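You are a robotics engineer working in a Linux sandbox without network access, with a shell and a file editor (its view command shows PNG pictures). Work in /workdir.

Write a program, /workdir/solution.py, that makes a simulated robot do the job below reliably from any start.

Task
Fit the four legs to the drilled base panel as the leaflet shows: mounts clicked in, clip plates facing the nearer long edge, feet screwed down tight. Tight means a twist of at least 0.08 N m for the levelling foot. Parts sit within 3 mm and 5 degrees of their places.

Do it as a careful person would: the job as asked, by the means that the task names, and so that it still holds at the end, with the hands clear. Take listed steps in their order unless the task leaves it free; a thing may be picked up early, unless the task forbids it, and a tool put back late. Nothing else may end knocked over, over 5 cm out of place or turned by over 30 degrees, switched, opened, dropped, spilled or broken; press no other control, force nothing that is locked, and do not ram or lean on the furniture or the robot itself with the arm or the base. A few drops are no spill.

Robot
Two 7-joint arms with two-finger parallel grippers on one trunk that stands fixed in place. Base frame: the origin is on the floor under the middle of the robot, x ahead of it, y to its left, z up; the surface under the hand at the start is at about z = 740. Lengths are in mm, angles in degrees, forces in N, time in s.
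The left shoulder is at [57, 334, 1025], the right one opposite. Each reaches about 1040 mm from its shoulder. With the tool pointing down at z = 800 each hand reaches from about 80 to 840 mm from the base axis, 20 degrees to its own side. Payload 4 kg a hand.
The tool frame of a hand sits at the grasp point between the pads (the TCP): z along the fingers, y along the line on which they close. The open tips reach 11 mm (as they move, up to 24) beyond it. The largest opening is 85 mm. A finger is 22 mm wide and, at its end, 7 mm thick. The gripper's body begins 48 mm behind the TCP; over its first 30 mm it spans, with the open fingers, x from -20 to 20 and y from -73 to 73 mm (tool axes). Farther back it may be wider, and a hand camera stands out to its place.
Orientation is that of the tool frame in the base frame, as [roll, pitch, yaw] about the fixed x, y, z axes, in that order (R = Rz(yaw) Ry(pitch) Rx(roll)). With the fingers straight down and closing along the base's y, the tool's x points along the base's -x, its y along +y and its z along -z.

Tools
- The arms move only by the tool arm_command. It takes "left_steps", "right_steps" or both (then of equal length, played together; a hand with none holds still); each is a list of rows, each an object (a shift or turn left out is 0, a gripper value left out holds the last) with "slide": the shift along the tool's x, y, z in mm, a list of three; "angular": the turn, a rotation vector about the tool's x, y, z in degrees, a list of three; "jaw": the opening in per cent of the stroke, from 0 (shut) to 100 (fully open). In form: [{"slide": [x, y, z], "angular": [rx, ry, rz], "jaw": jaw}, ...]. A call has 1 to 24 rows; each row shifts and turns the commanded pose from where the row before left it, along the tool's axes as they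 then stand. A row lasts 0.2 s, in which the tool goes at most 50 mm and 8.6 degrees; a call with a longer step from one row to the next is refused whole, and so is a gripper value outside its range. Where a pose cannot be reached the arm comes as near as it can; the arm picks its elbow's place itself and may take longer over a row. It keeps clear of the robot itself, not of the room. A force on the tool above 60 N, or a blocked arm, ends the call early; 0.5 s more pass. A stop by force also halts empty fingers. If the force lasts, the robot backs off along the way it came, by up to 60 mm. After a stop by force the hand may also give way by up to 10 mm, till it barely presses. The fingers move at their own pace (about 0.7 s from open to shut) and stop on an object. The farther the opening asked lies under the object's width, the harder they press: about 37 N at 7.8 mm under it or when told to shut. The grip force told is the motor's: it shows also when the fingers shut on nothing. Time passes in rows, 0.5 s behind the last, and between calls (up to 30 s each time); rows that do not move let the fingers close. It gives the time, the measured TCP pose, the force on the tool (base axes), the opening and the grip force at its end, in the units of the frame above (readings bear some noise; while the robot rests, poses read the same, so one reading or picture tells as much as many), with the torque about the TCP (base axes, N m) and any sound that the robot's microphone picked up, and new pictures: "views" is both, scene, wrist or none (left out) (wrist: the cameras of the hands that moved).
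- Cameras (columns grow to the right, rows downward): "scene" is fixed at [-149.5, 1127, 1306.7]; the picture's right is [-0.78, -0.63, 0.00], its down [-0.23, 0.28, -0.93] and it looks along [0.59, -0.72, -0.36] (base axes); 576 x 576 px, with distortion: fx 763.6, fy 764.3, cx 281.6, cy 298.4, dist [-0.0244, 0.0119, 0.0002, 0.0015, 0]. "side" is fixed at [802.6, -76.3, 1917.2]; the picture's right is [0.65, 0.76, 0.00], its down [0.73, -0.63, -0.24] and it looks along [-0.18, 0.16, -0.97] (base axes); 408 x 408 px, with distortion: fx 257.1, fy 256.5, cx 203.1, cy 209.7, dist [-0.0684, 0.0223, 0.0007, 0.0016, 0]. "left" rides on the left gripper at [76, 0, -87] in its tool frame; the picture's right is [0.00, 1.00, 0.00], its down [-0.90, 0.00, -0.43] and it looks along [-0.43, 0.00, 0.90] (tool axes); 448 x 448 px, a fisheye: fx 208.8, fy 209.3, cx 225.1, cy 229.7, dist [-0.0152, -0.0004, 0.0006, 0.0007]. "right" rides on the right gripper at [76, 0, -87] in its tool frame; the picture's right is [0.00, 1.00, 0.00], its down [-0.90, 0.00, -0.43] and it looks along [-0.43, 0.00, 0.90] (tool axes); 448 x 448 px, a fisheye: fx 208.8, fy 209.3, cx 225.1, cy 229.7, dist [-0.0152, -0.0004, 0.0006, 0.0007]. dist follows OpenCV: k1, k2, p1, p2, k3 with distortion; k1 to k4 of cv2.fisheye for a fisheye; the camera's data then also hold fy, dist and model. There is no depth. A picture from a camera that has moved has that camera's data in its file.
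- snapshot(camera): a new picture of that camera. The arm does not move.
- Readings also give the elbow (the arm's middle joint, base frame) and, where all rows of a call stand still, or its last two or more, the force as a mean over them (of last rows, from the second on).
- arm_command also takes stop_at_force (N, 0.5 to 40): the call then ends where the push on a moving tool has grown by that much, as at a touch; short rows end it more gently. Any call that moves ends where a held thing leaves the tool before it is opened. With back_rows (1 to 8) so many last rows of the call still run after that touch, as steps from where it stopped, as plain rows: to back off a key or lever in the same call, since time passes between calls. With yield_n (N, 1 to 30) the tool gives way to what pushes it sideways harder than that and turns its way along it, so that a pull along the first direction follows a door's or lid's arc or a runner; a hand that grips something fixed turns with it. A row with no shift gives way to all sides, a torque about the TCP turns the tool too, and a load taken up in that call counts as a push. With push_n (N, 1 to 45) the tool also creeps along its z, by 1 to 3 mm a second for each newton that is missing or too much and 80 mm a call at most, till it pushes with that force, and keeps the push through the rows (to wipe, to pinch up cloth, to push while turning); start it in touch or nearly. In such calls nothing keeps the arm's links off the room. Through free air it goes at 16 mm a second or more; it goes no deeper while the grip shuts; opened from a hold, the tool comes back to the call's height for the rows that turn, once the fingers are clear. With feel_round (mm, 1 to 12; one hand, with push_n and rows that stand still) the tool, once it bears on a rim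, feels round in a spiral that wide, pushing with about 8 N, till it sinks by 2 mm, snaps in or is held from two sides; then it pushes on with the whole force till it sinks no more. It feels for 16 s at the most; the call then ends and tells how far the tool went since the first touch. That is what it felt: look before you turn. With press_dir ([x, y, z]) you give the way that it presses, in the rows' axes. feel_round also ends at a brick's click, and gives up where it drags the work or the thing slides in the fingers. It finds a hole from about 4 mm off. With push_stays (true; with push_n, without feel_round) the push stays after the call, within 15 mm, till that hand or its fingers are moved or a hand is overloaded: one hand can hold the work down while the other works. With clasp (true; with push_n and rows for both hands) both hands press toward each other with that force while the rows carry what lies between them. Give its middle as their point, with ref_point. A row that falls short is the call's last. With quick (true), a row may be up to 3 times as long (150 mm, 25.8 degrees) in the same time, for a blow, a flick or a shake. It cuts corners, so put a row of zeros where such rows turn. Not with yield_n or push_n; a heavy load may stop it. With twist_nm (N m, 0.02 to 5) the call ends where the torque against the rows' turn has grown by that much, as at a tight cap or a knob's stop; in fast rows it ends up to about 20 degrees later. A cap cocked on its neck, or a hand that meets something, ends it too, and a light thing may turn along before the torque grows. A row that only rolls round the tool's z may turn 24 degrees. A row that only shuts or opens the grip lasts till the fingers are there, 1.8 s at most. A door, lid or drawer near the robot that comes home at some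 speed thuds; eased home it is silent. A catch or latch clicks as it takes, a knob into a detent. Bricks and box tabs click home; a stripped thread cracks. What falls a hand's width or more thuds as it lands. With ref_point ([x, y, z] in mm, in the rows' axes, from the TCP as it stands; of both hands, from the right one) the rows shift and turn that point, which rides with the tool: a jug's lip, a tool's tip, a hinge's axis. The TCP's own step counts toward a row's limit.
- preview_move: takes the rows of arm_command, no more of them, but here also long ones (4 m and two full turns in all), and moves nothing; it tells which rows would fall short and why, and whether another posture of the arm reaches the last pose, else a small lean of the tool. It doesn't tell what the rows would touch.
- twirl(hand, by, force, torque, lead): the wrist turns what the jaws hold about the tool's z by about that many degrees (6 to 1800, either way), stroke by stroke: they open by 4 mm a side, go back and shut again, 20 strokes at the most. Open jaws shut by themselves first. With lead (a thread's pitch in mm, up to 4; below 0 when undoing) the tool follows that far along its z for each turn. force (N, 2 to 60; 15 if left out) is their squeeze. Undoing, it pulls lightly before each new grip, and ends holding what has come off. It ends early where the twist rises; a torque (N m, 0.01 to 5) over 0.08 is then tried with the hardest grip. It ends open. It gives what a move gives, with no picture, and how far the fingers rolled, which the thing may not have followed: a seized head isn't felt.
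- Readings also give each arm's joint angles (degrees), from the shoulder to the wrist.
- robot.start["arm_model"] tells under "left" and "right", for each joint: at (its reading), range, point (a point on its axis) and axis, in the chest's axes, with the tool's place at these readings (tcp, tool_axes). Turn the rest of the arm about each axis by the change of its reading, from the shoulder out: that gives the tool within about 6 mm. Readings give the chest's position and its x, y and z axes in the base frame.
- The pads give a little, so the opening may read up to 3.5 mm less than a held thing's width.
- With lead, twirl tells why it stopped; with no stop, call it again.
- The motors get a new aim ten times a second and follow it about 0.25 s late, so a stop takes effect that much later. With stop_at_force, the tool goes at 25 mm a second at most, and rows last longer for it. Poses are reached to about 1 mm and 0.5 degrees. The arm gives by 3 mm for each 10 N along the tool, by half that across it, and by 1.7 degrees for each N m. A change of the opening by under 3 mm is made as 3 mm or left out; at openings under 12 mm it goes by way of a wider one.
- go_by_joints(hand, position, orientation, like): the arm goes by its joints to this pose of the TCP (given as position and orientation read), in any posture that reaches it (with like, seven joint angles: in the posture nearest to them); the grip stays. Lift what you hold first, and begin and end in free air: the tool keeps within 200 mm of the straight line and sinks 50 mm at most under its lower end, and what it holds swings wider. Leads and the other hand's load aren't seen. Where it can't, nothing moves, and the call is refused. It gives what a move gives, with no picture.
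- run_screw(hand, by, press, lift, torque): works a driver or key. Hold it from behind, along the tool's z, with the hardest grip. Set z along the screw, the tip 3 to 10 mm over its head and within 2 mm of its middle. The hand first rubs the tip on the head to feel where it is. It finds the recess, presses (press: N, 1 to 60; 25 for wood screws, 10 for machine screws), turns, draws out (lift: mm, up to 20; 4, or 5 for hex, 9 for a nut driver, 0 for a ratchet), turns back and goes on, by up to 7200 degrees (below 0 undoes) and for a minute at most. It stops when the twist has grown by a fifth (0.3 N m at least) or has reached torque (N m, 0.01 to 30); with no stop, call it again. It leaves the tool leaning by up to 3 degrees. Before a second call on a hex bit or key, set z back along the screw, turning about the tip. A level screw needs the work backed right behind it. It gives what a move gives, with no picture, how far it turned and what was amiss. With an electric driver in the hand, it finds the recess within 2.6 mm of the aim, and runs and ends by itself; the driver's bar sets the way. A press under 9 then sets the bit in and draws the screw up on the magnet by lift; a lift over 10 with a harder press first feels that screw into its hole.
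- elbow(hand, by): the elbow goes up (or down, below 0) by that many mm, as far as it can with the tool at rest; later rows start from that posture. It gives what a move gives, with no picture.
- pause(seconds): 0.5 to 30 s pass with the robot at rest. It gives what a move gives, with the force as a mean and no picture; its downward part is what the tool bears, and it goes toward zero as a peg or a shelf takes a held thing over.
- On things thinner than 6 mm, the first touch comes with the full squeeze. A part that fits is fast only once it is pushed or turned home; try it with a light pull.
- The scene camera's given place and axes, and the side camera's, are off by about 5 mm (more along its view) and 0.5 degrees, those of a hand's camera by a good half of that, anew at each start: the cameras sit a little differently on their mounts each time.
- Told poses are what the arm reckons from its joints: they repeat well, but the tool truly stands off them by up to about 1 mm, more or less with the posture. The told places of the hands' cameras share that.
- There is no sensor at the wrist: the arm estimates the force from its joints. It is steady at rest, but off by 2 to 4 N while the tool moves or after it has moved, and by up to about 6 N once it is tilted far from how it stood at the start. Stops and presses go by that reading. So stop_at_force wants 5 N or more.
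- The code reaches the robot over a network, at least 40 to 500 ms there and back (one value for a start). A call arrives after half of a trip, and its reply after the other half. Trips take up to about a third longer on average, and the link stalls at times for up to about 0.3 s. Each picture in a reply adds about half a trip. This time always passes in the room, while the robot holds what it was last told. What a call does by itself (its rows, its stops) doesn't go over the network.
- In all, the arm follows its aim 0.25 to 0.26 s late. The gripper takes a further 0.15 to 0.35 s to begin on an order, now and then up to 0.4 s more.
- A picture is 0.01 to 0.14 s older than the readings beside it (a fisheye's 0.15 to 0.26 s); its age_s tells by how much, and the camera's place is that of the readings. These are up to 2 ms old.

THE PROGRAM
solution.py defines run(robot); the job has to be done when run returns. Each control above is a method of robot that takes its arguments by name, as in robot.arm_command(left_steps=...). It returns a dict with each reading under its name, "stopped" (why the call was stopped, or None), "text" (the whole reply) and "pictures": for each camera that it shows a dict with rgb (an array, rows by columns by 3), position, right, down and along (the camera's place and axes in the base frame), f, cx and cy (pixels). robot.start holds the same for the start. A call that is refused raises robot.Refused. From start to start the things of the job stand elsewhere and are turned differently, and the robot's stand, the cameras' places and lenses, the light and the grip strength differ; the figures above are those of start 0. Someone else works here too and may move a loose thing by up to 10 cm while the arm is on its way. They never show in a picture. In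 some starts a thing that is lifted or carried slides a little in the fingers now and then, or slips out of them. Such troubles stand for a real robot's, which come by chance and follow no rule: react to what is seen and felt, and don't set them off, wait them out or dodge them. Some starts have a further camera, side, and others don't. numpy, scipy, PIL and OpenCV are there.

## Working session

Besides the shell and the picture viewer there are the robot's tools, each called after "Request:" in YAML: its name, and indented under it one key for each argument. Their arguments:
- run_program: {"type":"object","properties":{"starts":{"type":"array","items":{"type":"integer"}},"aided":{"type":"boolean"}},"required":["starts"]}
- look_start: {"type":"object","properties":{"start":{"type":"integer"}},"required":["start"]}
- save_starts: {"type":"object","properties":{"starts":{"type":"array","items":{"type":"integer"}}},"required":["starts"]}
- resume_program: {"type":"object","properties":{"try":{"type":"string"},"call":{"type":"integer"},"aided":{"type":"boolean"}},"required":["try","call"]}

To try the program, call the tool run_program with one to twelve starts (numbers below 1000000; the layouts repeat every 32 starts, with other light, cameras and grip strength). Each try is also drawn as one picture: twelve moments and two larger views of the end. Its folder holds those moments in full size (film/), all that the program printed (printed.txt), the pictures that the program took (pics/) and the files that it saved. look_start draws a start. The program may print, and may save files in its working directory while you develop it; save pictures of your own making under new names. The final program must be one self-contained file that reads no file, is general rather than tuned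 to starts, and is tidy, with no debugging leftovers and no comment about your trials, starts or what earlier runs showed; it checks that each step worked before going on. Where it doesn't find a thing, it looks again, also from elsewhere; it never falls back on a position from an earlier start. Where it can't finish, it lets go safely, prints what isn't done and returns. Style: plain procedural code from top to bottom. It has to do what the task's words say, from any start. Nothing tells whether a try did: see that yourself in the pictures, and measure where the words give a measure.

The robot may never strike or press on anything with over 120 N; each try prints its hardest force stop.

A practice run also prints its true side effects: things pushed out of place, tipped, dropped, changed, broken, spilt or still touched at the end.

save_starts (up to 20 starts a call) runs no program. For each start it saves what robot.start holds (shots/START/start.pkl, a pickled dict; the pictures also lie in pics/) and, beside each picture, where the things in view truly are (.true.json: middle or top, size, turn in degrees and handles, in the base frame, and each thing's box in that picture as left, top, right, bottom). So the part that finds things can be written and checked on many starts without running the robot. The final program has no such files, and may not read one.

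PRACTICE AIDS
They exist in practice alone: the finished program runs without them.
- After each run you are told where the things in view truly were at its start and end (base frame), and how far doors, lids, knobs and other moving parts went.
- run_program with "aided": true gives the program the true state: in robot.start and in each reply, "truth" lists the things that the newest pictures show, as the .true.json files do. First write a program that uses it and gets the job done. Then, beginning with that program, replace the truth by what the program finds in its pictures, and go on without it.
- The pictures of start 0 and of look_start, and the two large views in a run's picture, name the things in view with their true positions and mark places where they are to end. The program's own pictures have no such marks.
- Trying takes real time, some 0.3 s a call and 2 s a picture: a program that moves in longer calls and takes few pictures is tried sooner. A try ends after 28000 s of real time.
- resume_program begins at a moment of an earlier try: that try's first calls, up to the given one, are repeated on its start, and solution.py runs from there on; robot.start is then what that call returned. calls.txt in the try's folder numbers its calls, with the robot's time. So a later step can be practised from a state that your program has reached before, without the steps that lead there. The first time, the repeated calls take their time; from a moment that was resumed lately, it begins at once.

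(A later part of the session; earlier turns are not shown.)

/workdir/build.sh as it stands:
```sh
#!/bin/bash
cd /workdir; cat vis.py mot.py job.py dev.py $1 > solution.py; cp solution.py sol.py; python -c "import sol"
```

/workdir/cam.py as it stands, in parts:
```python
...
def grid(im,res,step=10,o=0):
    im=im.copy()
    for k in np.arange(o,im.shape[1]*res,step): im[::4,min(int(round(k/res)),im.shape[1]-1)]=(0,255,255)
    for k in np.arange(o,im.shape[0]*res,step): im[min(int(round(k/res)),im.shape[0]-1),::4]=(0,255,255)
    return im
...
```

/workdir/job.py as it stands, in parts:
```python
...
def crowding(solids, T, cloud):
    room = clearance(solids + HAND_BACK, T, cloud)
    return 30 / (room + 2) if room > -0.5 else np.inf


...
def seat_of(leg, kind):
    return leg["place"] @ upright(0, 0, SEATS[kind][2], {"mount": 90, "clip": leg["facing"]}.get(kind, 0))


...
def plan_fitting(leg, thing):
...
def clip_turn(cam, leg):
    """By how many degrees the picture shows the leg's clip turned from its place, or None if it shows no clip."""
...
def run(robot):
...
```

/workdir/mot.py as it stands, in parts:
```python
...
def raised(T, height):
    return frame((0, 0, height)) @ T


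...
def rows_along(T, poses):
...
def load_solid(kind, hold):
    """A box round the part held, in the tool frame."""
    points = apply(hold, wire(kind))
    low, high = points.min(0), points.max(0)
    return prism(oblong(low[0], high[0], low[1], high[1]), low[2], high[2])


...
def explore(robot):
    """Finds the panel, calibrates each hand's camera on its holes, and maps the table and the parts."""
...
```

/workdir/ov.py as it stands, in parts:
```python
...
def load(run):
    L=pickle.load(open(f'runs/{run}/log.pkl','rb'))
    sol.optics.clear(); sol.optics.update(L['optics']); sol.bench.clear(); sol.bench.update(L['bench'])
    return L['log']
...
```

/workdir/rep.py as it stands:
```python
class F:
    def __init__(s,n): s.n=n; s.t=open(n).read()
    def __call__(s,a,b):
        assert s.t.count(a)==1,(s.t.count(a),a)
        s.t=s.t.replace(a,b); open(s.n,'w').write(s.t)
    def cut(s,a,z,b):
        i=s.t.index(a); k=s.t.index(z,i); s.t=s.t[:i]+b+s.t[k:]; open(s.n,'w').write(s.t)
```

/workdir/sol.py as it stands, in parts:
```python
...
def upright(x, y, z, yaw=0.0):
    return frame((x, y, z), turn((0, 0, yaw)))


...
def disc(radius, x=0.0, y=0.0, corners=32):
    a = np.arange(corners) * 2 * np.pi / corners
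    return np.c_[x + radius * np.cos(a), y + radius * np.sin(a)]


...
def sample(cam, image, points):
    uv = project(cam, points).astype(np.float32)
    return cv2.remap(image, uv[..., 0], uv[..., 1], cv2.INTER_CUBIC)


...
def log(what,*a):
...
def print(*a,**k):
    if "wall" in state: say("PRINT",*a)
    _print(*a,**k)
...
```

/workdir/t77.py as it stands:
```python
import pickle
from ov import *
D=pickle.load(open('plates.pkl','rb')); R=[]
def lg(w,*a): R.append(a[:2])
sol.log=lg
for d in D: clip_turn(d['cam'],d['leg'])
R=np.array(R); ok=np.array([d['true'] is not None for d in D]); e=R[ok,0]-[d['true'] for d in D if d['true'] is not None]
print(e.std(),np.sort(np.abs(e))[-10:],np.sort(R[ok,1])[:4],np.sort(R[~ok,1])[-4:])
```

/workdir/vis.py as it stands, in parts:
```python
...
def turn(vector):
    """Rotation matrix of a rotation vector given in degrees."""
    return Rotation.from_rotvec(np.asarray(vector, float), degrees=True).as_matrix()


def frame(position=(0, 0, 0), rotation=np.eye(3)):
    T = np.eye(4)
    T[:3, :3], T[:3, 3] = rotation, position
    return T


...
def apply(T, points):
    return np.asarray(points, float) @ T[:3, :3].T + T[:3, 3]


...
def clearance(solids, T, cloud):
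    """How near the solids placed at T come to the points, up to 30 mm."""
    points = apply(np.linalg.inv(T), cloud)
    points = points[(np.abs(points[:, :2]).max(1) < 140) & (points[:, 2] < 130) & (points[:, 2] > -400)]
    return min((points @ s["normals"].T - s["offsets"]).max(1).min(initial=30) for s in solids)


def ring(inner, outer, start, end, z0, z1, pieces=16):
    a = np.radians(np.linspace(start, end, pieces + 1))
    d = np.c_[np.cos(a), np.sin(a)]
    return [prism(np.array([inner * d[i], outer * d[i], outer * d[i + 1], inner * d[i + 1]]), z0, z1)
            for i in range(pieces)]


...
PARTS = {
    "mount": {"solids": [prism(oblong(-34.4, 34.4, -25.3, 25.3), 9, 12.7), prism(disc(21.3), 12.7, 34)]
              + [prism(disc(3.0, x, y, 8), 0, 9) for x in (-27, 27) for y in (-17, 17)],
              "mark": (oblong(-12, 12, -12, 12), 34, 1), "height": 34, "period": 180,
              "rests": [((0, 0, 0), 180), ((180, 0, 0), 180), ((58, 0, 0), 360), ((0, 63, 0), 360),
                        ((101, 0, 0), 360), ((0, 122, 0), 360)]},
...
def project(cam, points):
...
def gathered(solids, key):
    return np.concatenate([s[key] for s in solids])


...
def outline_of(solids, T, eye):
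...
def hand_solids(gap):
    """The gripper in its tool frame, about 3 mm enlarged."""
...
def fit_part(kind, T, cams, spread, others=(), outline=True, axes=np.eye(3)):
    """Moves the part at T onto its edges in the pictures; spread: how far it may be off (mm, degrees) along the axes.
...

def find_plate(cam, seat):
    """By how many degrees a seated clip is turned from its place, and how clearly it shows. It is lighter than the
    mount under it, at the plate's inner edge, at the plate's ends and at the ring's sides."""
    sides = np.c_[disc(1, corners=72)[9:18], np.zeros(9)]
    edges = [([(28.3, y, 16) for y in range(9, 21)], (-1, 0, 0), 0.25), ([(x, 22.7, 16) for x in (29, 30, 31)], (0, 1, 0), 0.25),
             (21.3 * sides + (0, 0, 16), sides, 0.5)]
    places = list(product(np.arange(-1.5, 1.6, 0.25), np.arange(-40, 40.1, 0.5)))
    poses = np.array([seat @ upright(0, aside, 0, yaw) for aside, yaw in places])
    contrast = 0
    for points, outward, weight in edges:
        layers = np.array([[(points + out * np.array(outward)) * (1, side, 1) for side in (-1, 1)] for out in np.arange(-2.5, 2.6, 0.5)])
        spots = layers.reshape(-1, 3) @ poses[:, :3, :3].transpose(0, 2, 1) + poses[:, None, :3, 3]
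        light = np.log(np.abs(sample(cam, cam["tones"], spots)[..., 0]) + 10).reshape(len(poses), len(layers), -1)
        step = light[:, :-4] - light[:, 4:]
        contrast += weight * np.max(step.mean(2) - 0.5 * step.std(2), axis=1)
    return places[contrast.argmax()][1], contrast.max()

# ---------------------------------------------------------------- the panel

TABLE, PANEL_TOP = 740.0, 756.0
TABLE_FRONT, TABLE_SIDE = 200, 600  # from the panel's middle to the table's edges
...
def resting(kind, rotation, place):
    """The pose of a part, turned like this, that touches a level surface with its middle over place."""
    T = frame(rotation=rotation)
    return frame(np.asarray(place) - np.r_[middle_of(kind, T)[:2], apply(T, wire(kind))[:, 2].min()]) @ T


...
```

View /workdir/v/a.png

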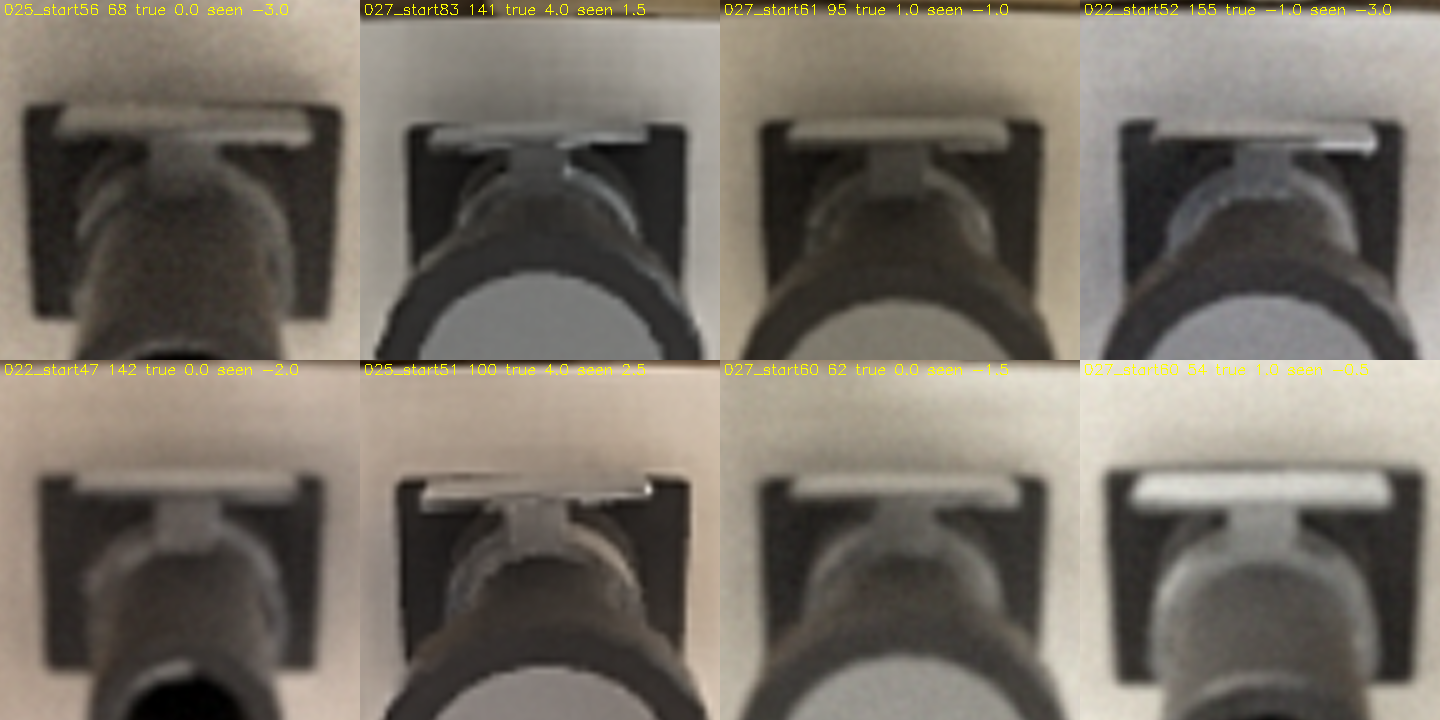

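```bash
cd /workdir; cat > t83.py <<'E'
import pickle
from ov import *
D=pickle.load(open('plates.pkl','rb')); 
sol.log=lambda *a:None
places = list(product(np.arange(-1.5, 1.6, 0.25), np.arange(-15, 15.1, 0.5))); P=np.array(places)
base=np.array([upright(0, aside, 0, yaw) for aside, yaw in places])
def parts(cam, seat):
    sides = np.c_[disc(1, corners=72)[9:18], np.zeros(9)]
    edges = [([(28.3, y, 16) for y in range(9, 21)], (-1, 0, 0)), ([(x, 22.7, 16) for x in (29, 30, 31)], (0, 1, 0)),
             (21.3 * sides + (0, 0, 16), sides),([(30.9, 22.7, z) for z in (16, 13, 10)], (0, 1, 0)),([(x, 6.5, 16) for x in (23,24,25,26)], (0, 1, 0))]
    poses = seat@base; out=[]
    for points, outward in edges:
        layers = np.array([[(points + out * np.array(outward)) * (1, side, 1) for side in (-1, 1)] for out in np.arange(-2.5, 2.6, 0.5)])
        spots = layers.reshape(-1, 3) @ poses[:, :3, :3].transpose(0, 2, 1) + poses[:, None, :3, 3]
        light = np.log(np.abs(sample(cam, cam["tones"], spots)[..., 0]) + 10).reshape(len(poses), len(layers), -1)
        step = light[:, :-4] - light[:, 4:]
        out.append([np.max(step.mean(2) - k * step.std(2), axis=1) for k in (0,0.5)])
    S.append(out); return 0,1
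S=[]; sol.find_plate=parts
D=[d for d in D if d['true'] is not None]
for d in D: clip_turn(d['cam'],d['leg'])
S=np.array(S); t=np.array([d['true'] for d in D]); R=[]
for k in (0,1):
  for w in product((0,0.25,0.5,1),(0,1,2),(0,1,2),(0,1,2),(0,1)):
    for pr in (0,0.03,0.1):
        if w[1]+w[3]==0: continue
        tot=np.einsum('ngp,g->np',S[:,:,k],w)-pr*P[:,0]**2*sum(w)/4
        e=P[tot.argmax(1),1]-t; R.append((round((np.mean(e**4))**.25,3),round(e.std(),2),np.sort(np.abs(e))[-4:].tolist(),k,w,pr))
for r in sorted(R)[:12]+[r for r in R if r[3:]==(1,(1,1,2,0,0),0)]: print(r)
E
OMP_NUM_THREADS=1 python t83.py
```

```text
(np.float64(0.758), np.float64(0.55), [1.5, 1.5, 1.5, 2.0], 0, (0.5, 1, 2, 1, 1), 0.03)
(np.float64(0.786), np.float64(0.57), [1.5, 1.5, 1.5, 2.0], 0, (0.25, 1, 2, 1, 1), 0.03)
(np.float64(0.808), np.float64(0.62), [1.5, 1.5, 1.5, 1.5], 0, (0.25, 0, 2, 1, 1), 0.03)
(np.float64(0.821), np.float64(0.59), [1.5, 1.5, 2.0, 2.0], 0, (0.5, 1, 2, 1, 1), 0.1)
(np.float64(0.829), np.float64(0.57), [1.5, 1.5, 2.0, 2.5], 0, (0.5, 1, 2, 1, 1), 0)
(np.float64(0.829), np.float64(0.6), [1.5, 1.5, 2.0, 2.0], 0, (1, 1, 2, 1, 1), 0.1)
(np.float64(0.831), np.float64(0.6), [1.5, 1.5, 2.0, 2.0], 1, (0.5, 0, 2, 1, 1), 0.03)
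(np.float64(0.835), np.float64(0.57), [1.5, 1.5, 2.0, 2.5], 1, (0.5, 1, 2, 0, 1), 0.03)
(np.float64(0.835), np.float64(0.58), [1.5, 2.0, 2.0, 2.0], 0, (1, 1, 2, 1, 1), 0.03)
(np.float64(0.835), np.float64(0.61), [1.5, 1.5, 2.0, 2.0], 1, (0.5, 0, 2, 1, 1), 0.1)
(np.float64(0.84), np.float64(0.58), [1.5, 1.5, 2.0, 2.5], 1, (0.25, 1, 2, 0, 1), 0.03)
(np.float64(0.842), np.float64(0.59), [1.5, 1.5, 2.0, 2.5], 1, (1, 1, 2, 1, 1), 0.1)
(np.float64(0.941), np.float64(0.59), [2.0, 2.0, 2.5, 3.0], 1, (1, 1, 2, 0, 0), 0)
```

```bash
cd /workdir; python - <<'E'
from rep import F
v=F('vis.py')
v.cut('def find_plate(','# ---------------------------------------------------------------- the panel','''def find_plate(cam, seat):
    """By how many degrees a seated clip is turned from its place, and how clearly it shows. It is lighter than the
    mount under it: at the plate's inner edge and ends, and at the sides of its neck and ring."""
    sides = np.c_[disc(1, corners=72)[9:18], np.zeros(9)]
    edges = [([(28.3, y, 16) for y in range(9, 21)], (-1, 0, 0), 0.1),
             ([(29, 22.7, 16), (30, 22.7, 16)] + [(30.9, 22.7, z) for z in (16, 13, 10)], (0, 1, 0), 0.35),
             ([(x, 6.5, 16) for x in range(23, 27)], (0, 1, 0), 0.2),
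             (21.3 * sides + (0, 0, 16), sides, 0.35)]
    places = np.array(list(product(np.arange(-1.5, 1.6, 0.25), np.arange(-40, 40.1, 0.5))))
    poses = np.array([seat @ upright(0, aside, 0, yaw) for aside, yaw in places])
    contrasts = []
    for points, outward, _ in edges:
        layers = np.array([[(points + out * np.array(outward)) * (1, side, 1) for side in (-1, 1)] for out in np.arange(-2.5, 2.6, 0.5)])
        spots = layers.reshape(-1, 3) @ poses[:, :3, :3].transpose(0, 2, 1) + poses[:, None, :3, 3]
        light = np.log(np.abs(sample(cam, cam["tones"], spots)[..., 0]) + 10).reshape(len(poses), len(layers), -1).mean(2)
        contrasts.append(np.max(light[:, :-4] - light[:, 4:], axis=1))
    best = np.argmax(np.array([weight for _, _, weight in edges]) @ contrasts - 0.0075 * places[:, 0] ** 2)
    return places[best, 1], (contrasts[0][best] + contrasts[1][best]) / 2

''')
E
./build.sh; OMP_NUM_THREADS=1 python t77.py
```

```text
0.5589842919021902 [1.  1.  1.  1.5 1.5 1.5 1.5 1.5 1.5 2. ] [0.44 0.44 0.47 0.48] [0.08 0.08 0.08 0.11]
```

```bash
cd /workdir; python - <<'E'
from rep import F
j=F('job.py')
j('return yaw if contrast > 0.2 else None','return yaw if contrast > 0.25 else None')
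j('abs(leg["askew"]) < (3.1 if attempt < 8 else 5):','abs(leg["askew"]) < (2.4 if attempt < 8 else 4.4):')
v=F('vis.py')
v('from functools import lru_cache\n','''"""Fits four legs to a drilled base panel in the leaflet's order: all mounts, then tubes, clips and feet.

Each hand's camera is calibrated on the panel's holes, and the parts are found by fitting their shapes to the pictures.
Each part is aimed by one picture that shows both it and its seat, driven home by feel, and then looked at again.
Lengths are in mm, angles in degrees; a pose is a 4 x 4 matrix in the robot's base frame.
"""
from functools import lru_cache
''')
E
cat > final.sh <<'E'
#!/bin/bash
cd /workdir; cat vis.py mot.py job.py | grep -v '^ *log(' > solution.py; python -c "import solution"
E
chmod +x final.sh; ./final.sh; wc solution.py; grep -n "log(\|truth\|open(\|pickle" solution.py; python -m pyflakes solution.py 2>&1 | head; awk 'length>128 {print NR": "length}' solution.py | tr '\n' ' '; python - <<'E'
import ast,re
src=open('/workdir/solution.py').read(); tree=ast.parse(src)
names=[n.name for n in tree.body if isinstance(n,(ast.FunctionDef,ast.ClassDef))]+[t.id for n in tree.body if isinstance(n,ast.Assign) for x in n.targets for t in ast.walk(x) if isinstance(t,ast.Name)]
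print('unused',[n for n in names if len(re.findall(r'\b'+n+r'\b',src))<2])
for f in ast.walk(tree):
    if isinstance(f,ast.FunctionDef):
        st={n.id for n in ast.walk(f) if isinstance(n,ast.Name) and isinstance(n.ctx,ast.Store)}|{a.arg for a in f.args.args}
        ld={n.id for n in ast.walk(f) if isinstance(n,ast.Name) and isinstance(n.ctx,ast.Load)}
        if st-ld-{'_'}: print(f.name,st-ld-{'_'})
print('no docstring',[f.name for f in tree.body if isinstance(f,ast.FunctionDef) and not ast.get_docstring(f) and f.end_lineno-f.lineno>5])
E
```

```text
 1532 10129 74391 solution.py
281:        light = np.log(np.abs(sample(cam, cam["tones"], spots)[..., 0]) + 10).reshape(len(poses), len(layers), -1).mean(2)
python3.13: No module named pyflakes
255: 129 279: 137 474: 130 498: 129 523: 130 541: 153 1050: 136 1094: 136 1128: 130 1272: 134 1331: 131 unused []
assemble {'attempt'}
no docstring ['project', 'outline_of', 'rows_along', 'plan_fitting', 'run']
```

```bash
cd /workdir; python - <<'E'
from rep import F
v=F('vis.py'); m=F('mot.py'); j=F('job.py')
v('''        gone = np.r_[middle - apply(start, centre), Rotation.from_matrix(T[:3, :3] @ start[:3, :3].T).as_rotvec(degrees=True), 0]
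''','''        turned = Rotation.from_matrix(T[:3, :3] @ start[:3, :3].T).as_rotvec(degrees=True)
        gone = np.r_[middle - apply(start, centre), turned, 0]
''')
v('''        layers = np.array([[(points + out * np.array(outward)) * (1, side, 1) for side in (-1, 1)] for out in np.arange(-2.5, 2.6, 0.5)])
''','''        layers = np.array([[(points + out * np.array(outward)) * (1, side, 1) for side in (-1, 1)]
                           for out in np.arange(-2.5, 2.6, 0.5)])
''')
v('''    apart = all(clearance(*a, apply(b[1], gathered(b[0], "wire"))) > -3 for near in others for a, b in ((own, near), (near, own)))
''','''    apart = all(clearance(solids, place, apply(pose, gathered(shape, "wire"))) > -3
                for near in others for (solids, place), (shape, pose) in ((own, near), (near, own)))
''')
v('''            poses = [resting(o["kind"], turn(tip) @ o["T"][:3, :3], (*place, panel[2] - low)) for tip in tips for low in (2, 16)]
''','''            poses = [resting(o["kind"], turn(tip) @ o["T"][:3, :3], (*place, panel[2] - low))
                     for tip in tips for low in (2, 16)]
''')
v('''        others = [(PARTS[t["kind"]]["solids"], t["T"]) for t in known + found if np.linalg.norm(t["T"][:3, 3] - grid[i, j]) < 150]
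''','''        others = [(PARTS[t["kind"]]["solids"], t["T"]) for t in known + found
                  if np.linalg.norm(t["T"][:3, 3] - grid[i, j]) < 150]
''')
v('''    taken = cv2.morphologyEx(cv2.morphologyEx(cv2.medianBlur(np.uint8(~bare), 9), cv2.MORPH_OPEN, np.ones((17, 17))), cv2.MORPH_CLOSE, np.ones((21, 21)))
''','''    taken = cv2.morphologyEx(cv2.medianBlur(np.uint8(~bare), 9), cv2.MORPH_OPEN, np.ones((17, 17)))
    taken = cv2.morphologyEx(taken, cv2.MORPH_CLOSE, np.ones((21, 21)))
''')
v('''def project(cam, points):
''','''def project(cam, points):
    """The pixels at which the fisheye shows these points."""
''')
v('''def outline_of(solids, T, eye):
''','''def outline_of(solids, T, eye):
    """The edges where the solids placed at T stand out against their background."""
''')
v('''# Each part upright on its own base: its solids, and the mark on its top (outline, height, +1 if darker inside).
''','''# Each part upright on its own base: its solids, the mark on its top (outline, height, +1 if darker inside), the turn
# after which it is the same again, and the ways it can rest on a level surface (each with such a turn).
''')
m('''def rows_along(T, poses):
''','''def rows_along(T, poses):
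    """The rows that take the tool from T through these poses."""
''')
m('''state = {"hand": "right", "surveys": 0, "changes": [], "avoided": [], "tried": []}
optics = {}
bench = {}
things = []
held = {}
''','''state = {"hand": "right", "surveys": 0, "changes": [], "avoided": [], "tried": []}  # the newest readings, and notes
optics = {}  # for each hand: how its camera sits, and where it saw the panel
bench = {}  # the panel's pose and the map of the table
things = []  # the parts known: kind, pose and, once fitted, leg
held = {}  # the part in the fingers
''')
j('''        return cost + crowding(fingers, goal @ grip, cloud) + crowding(fingers + [load_solid(kind, np.linalg.inv(grip))], beside, cloud)
''','''        loaded = fingers + [load_solid(kind, np.linalg.inv(grip))]
        return cost + crowding(fingers, goal @ grip, cloud) + crowding(loaded, beside, cloud)
''')
j('''        return cost + fall * (3 if kind == "tube" else 0.7) + crowding(hand_solids(round(way["width"] + 12)), raised(tool, fall), cloud)
''','''        cost += fall * (3 if kind == "tube" else 0.7)
        return cost + crowding(hand_solids(round(way["width"] + 12)), raised(tool, fall), cloud)
''')
j('''    T, quality = max((fit_part(kind, start, [cam], (5, 5, 0.3, 0.1, 0.1, 5), others) for start in starts), key=lambda fit: fit[1])
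''','''    fits = [fit_part(kind, start, [cam], (5, 5, 0.3, 0.1, 0.1, 5), others) for start in starts]
    T, quality = max(fits, key=lambda fit: fit[1])
''')
j('''        below = "mount" if kind == "tube" else "tube"
        for spread in (3, 0.2):
            T, quality = fit_part(below, seat_of(leg, below), [cam], (spread, spread, 0.3, 0.05, 0.05, 0.5), outline=below == "mount")
''','''        below = "mount" if kind == "tube" else "tube"
        for spread in ((3, 3, 0.3, 0.05, 0.05, 0.5), (0.2, 0.2, 0.3, 0.05, 0.05, 0.5)):
            T, quality = fit_part(below, seat_of(leg, below), [cam], spread, outline=below == "mount")
''')
j('''    rocking = [{"angular": [0.4 * a, 0.4 * b, 0]} for a, b in [(1, 0), (0, 1), (-1, 0), (-1, 0), (0, -1), (0, -1), (1, 0), (0, 1)]]
''','''    rocking = [{"angular": [0.4 * a, 0.4 * b, 0]}
               for a, b in [(1, 0), (0, 1), (-1, 0), (-1, 0), (0, -1), (0, -1), (1, 0), (0, 1)]]
''')
j('''def plan_fitting(leg, thing):
''','''def plan_fitting(leg, thing):
    """A way for the leg's hand to take the thing straight to its seat."""
''')
j('''    for attempt in range(3):
        try:
            explore(robot)''','''    for _ in range(3):
        try:
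            explore(robot)''')
j('''def run(robot):
''','''def run(robot):
    """Fits the legs, takes the hands clear and tells what, if anything, is left to do."""
''')
E
./final.sh; awk 'length>128' solution.py | wc -l; sed -n '/^def put_in/,$p' solution.py
```

```text
0
def put_in(robot, leg, way):
    """Grips the part, takes it to its seat unless it is there already, and drives it home."""
    if way["cost"] == np.inf:
        raise Trouble("it cannot be gripped in its seat")
    hand, kind, in_seat = leg["hand"], way["thing"]["kind"], bool(way["thing"].get("leg"))
    pick_up(robot, way)
    if in_seat:
        goal = nearest_seat(leg, kind)
        T = tool_pose(hand) @ held["hold"]
        move(robot, hand, tool_for(frame(T[:3, 3], goal[:3, :3]) if kind == "clip" else T), step=5, stop_at_force=15)
    else:
        goal, state["clicked"] = way["goal"], False
    for attempt in range(3):
        if attempt or not in_seat:
            aim(robot, leg, kind, goal)
        if enter(robot, leg, kind):
            break
    else:
        raise Trouble("the %s did not go into its seat" % kind)
    hold = held["hold"]
    held.clear()
    if kind == "foot":
        if leg["driven"]:
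            note(robot.twirl(hand=hand, by=-360, force=10, lead=-4))
        leg["driven"] = screw_down(robot, hand)
    else:
        leg["driven"] = click_in(robot, leg, hold) if kind == "mount" else slide_home(robot, leg, kind, hold)
    let_go(robot, hand)


def slanted_grips(seat):
    """Ways to reach in under a leg's foot and take the clip by its ring."""
    cloud, fingers = obstacles(), hand_solids(58)
    for hand, side, azimuth, pitch in product(SIDE, (0, 180), range(-40, 41, 10), (48, 54, 60)):
        slant = turn((0, 0, side + azimuth)) @ turn((0, pitch, 0)) @ DOWN
        tool = seat @ frame((0, 0, 16), slant) @ frame((0, 0, 7 - finger_tip(42.5)))
        outside = tool @ frame((0, 0, -55))
        cost = effort(hand, tool) + strain(hand, outside)
        if cost < np.inf and headroom(fingers + HAND_BACK, outside, cloud, 3) < 0:
            yield {"hand": hand, "tool": tool, "outside": outside, "cost": cost + 3 * crowding(fingers, tool, cloud)}


def turn_clip_back(robot, leg):
    """Sets a clip straight that has crept round while the foot was screwed in."""
    seat = seat_of(leg, "clip")
    way = cheapest(slanted_grips(seat))
    if way["cost"] == np.inf:
        raise Trouble("the clip cannot be reached under the foot")
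    hand, state["tried"] = way["hand"], [way["tool"]]
    take_over(robot, hand)
    set_jaws(robot, hand, 58)
    travel(robot, hand, way["outside"])
    check_arrival(hand, way["outside"])
    move(robot, hand, way["tool"], step=10, stop_at_force=12)
    if np.linalg.norm(tool_pose(hand)[:3, 3] - way["tool"][:3, 3]) < 3:
        set_jaws(robot, hand, 37)
        move(robot, hand, seat @ upright(0, 0, 0, -leg["askew"]) @ np.linalg.inv(seat) @ tool_pose(hand), stop_at_force=20)
        set_jaws(robot, hand, 58)
    move(robot, hand, way["outside"], step=12)


def clip_turn(cam, leg):
    """By how many degrees the picture shows the leg's clip turned from its place, or None if it shows no clip."""
    seat, upper = seat_of(leg, "mount"), [(PARTS[kind]["solids"], seat_of(leg, kind)) for kind in ("tube", "clip", "foot")]
    shift = (fit_part("mount", seat, [cam], (3, 3, 0.3, 0.05, 0.05, 0.5), upper)[0] - seat)[:3, 3]
    yaw, contrast = find_plate(cam, frame(shift * (1, 1, 0)) @ seat_of(leg, "clip"))
    return yaw if contrast > 0.25 else None


def inspect(robot, leg, kind):
    """Looks at the leg from its clip plate's side; gives the pose of the part in its seat, or None if none is there.
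    Notes by how much the leg's clip is askew."""
    hand, seat = leg["hand"], seat_of(leg, kind)
    take_over(robot, hand)
    view = leg["place"] @ upright(0, 0, 160 if kind == "foot" else 134, leg["facing"])
    view = pointing(view[:3, 3], heading(view) + 180)
    travel(robot, hand, view)
    check_arrival(hand, view)
    cam = look(robot, hand)
    if kind in ("clip", "foot"):
        yaw = clip_turn(cam, leg)
        leg["askew"] = yaw or 0
        if kind == "clip":
            return None if yaw is None else seat @ upright(0, 0, 0, yaw)
    starts = [raised(seat, up) for up in np.linspace(0, SEATS[kind][0] - SEATS[kind][2], 4)]
    others = [(PARTS["mount"]["solids"], seat_of(leg, "mount"))] if kind == "tube" else []
    T, quality = max((fit_part(kind, start, [cam], (2, 2, 5, 1, 1, 2), others) for start in starts), key=lambda fit: fit[1])
    return T if quality > 0.55 and np.linalg.norm(T[:2, 3] - seat[:2, 3]) < 6 and lean(T) < 10 else None


def is_down(leg, kind, T):
    driven = leg["driven"] or (kind == "mount" and state["clicked"])
    return driven and T[2, 3] - seat_of(leg, kind)[2, 3] < 3.5


def fit_to_leg(robot, leg, kind, wanted):
    """Fits one part, again and again if need be; tells whether a picture has shown it home."""
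    leg.update(driven=False, pushes=0, askew=0)
    state["clicked"] = False
    for attempt in range(12):
        try:
            thing = None
            if attempt:
                free_hand(robot)
                last, T = state["hand"], inspect(robot, leg, kind)
                things[:] = [t for t in things if not (t.get("leg") is leg and t["kind"] == kind)]
                if T is None:
                    leg["driven"] = False
                    survey(robot, last)
                    if lacking(things):
                        survey(robot, other(last))
                else:
                    thing = {"kind": kind, "T": T, "leg": leg}
                    things[:] = [t for t in things if t.get("leg") or distance(t, T[:3, 3]) > 15] + [thing]
                    if is_down(leg, kind, T) and abs(leg["askew"]) < (2.4 if attempt < 8 else 4.4):
                        return True
            if thing and kind == "foot" and is_down(leg, kind, T):
                turn_clip_back(robot, leg)
            else:
                put_in(robot, leg, plan_fitting(leg, thing) if thing else choose(robot, leg, kind, wanted))
        except (Trouble, robot.Refused) as trouble:
            print("%s leg, %s: %s" % (leg["name"], kind, trouble))
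            state["avoided"] += state["tried"]
        state["tried"] = []
    return False

# ---------------------------------------------------------------- the job

def assemble(robot, to_do):
    """Works through the leaflet's steps, and strikes each off the list once it is seen done."""
    for _ in range(3):
        try:
            explore(robot)
            break
        except Trouble as trouble:
            print(trouble)
    else:
        return
    legs = {}
    for name, index in (("near right", 0), ("near left", 1), ("far right", 2), ("far left", 3)):
        hand = name.split()[1]
        legs[name] = {"name": name, "hand": hand, "facing": 180 if index < 2 else 0,
                      "place": leg_places(optics[hand]["panel"])[index]}
    while to_do:
        kind, name = to_do[0]
        wanted = sum(k == kind and legs[n]["hand"] == legs[name]["hand"] for k, n in to_do)
        if not fit_to_leg(robot, legs[name], kind, wanted):
            return
        to_do.pop(0)


def run(robot):
    """Fits the legs, takes the hands clear and tells what, if anything, is left to do."""
    note(robot.start)
    names = ["far right", "near right", "far left", "near left"]
    to_do = [(kind, name) for kind, way in (("mount", 1), ("tube", -1), ("clip", 1), ("foot", -1)) for name in names[::way]]
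    try:
        assemble(robot, to_do)
        free_hand(robot)
        for hand in SIDE:
            park(robot, hand)
    except (Trouble, robot.Refused) as trouble:
        print(trouble)
    print("Not done: " + ", ".join("%s of the %s leg" % step for step in to_do) if to_do else "All four legs are fitted.")
```

```bash
cd /workdir; mkdir -p old/v28; cp vis.py mot.py job.py dev.py solution.py old/v28/; md5sum solution.py
```

```text
f47daaea2e67d3f9726517e3f3a315cf  solution.py
```

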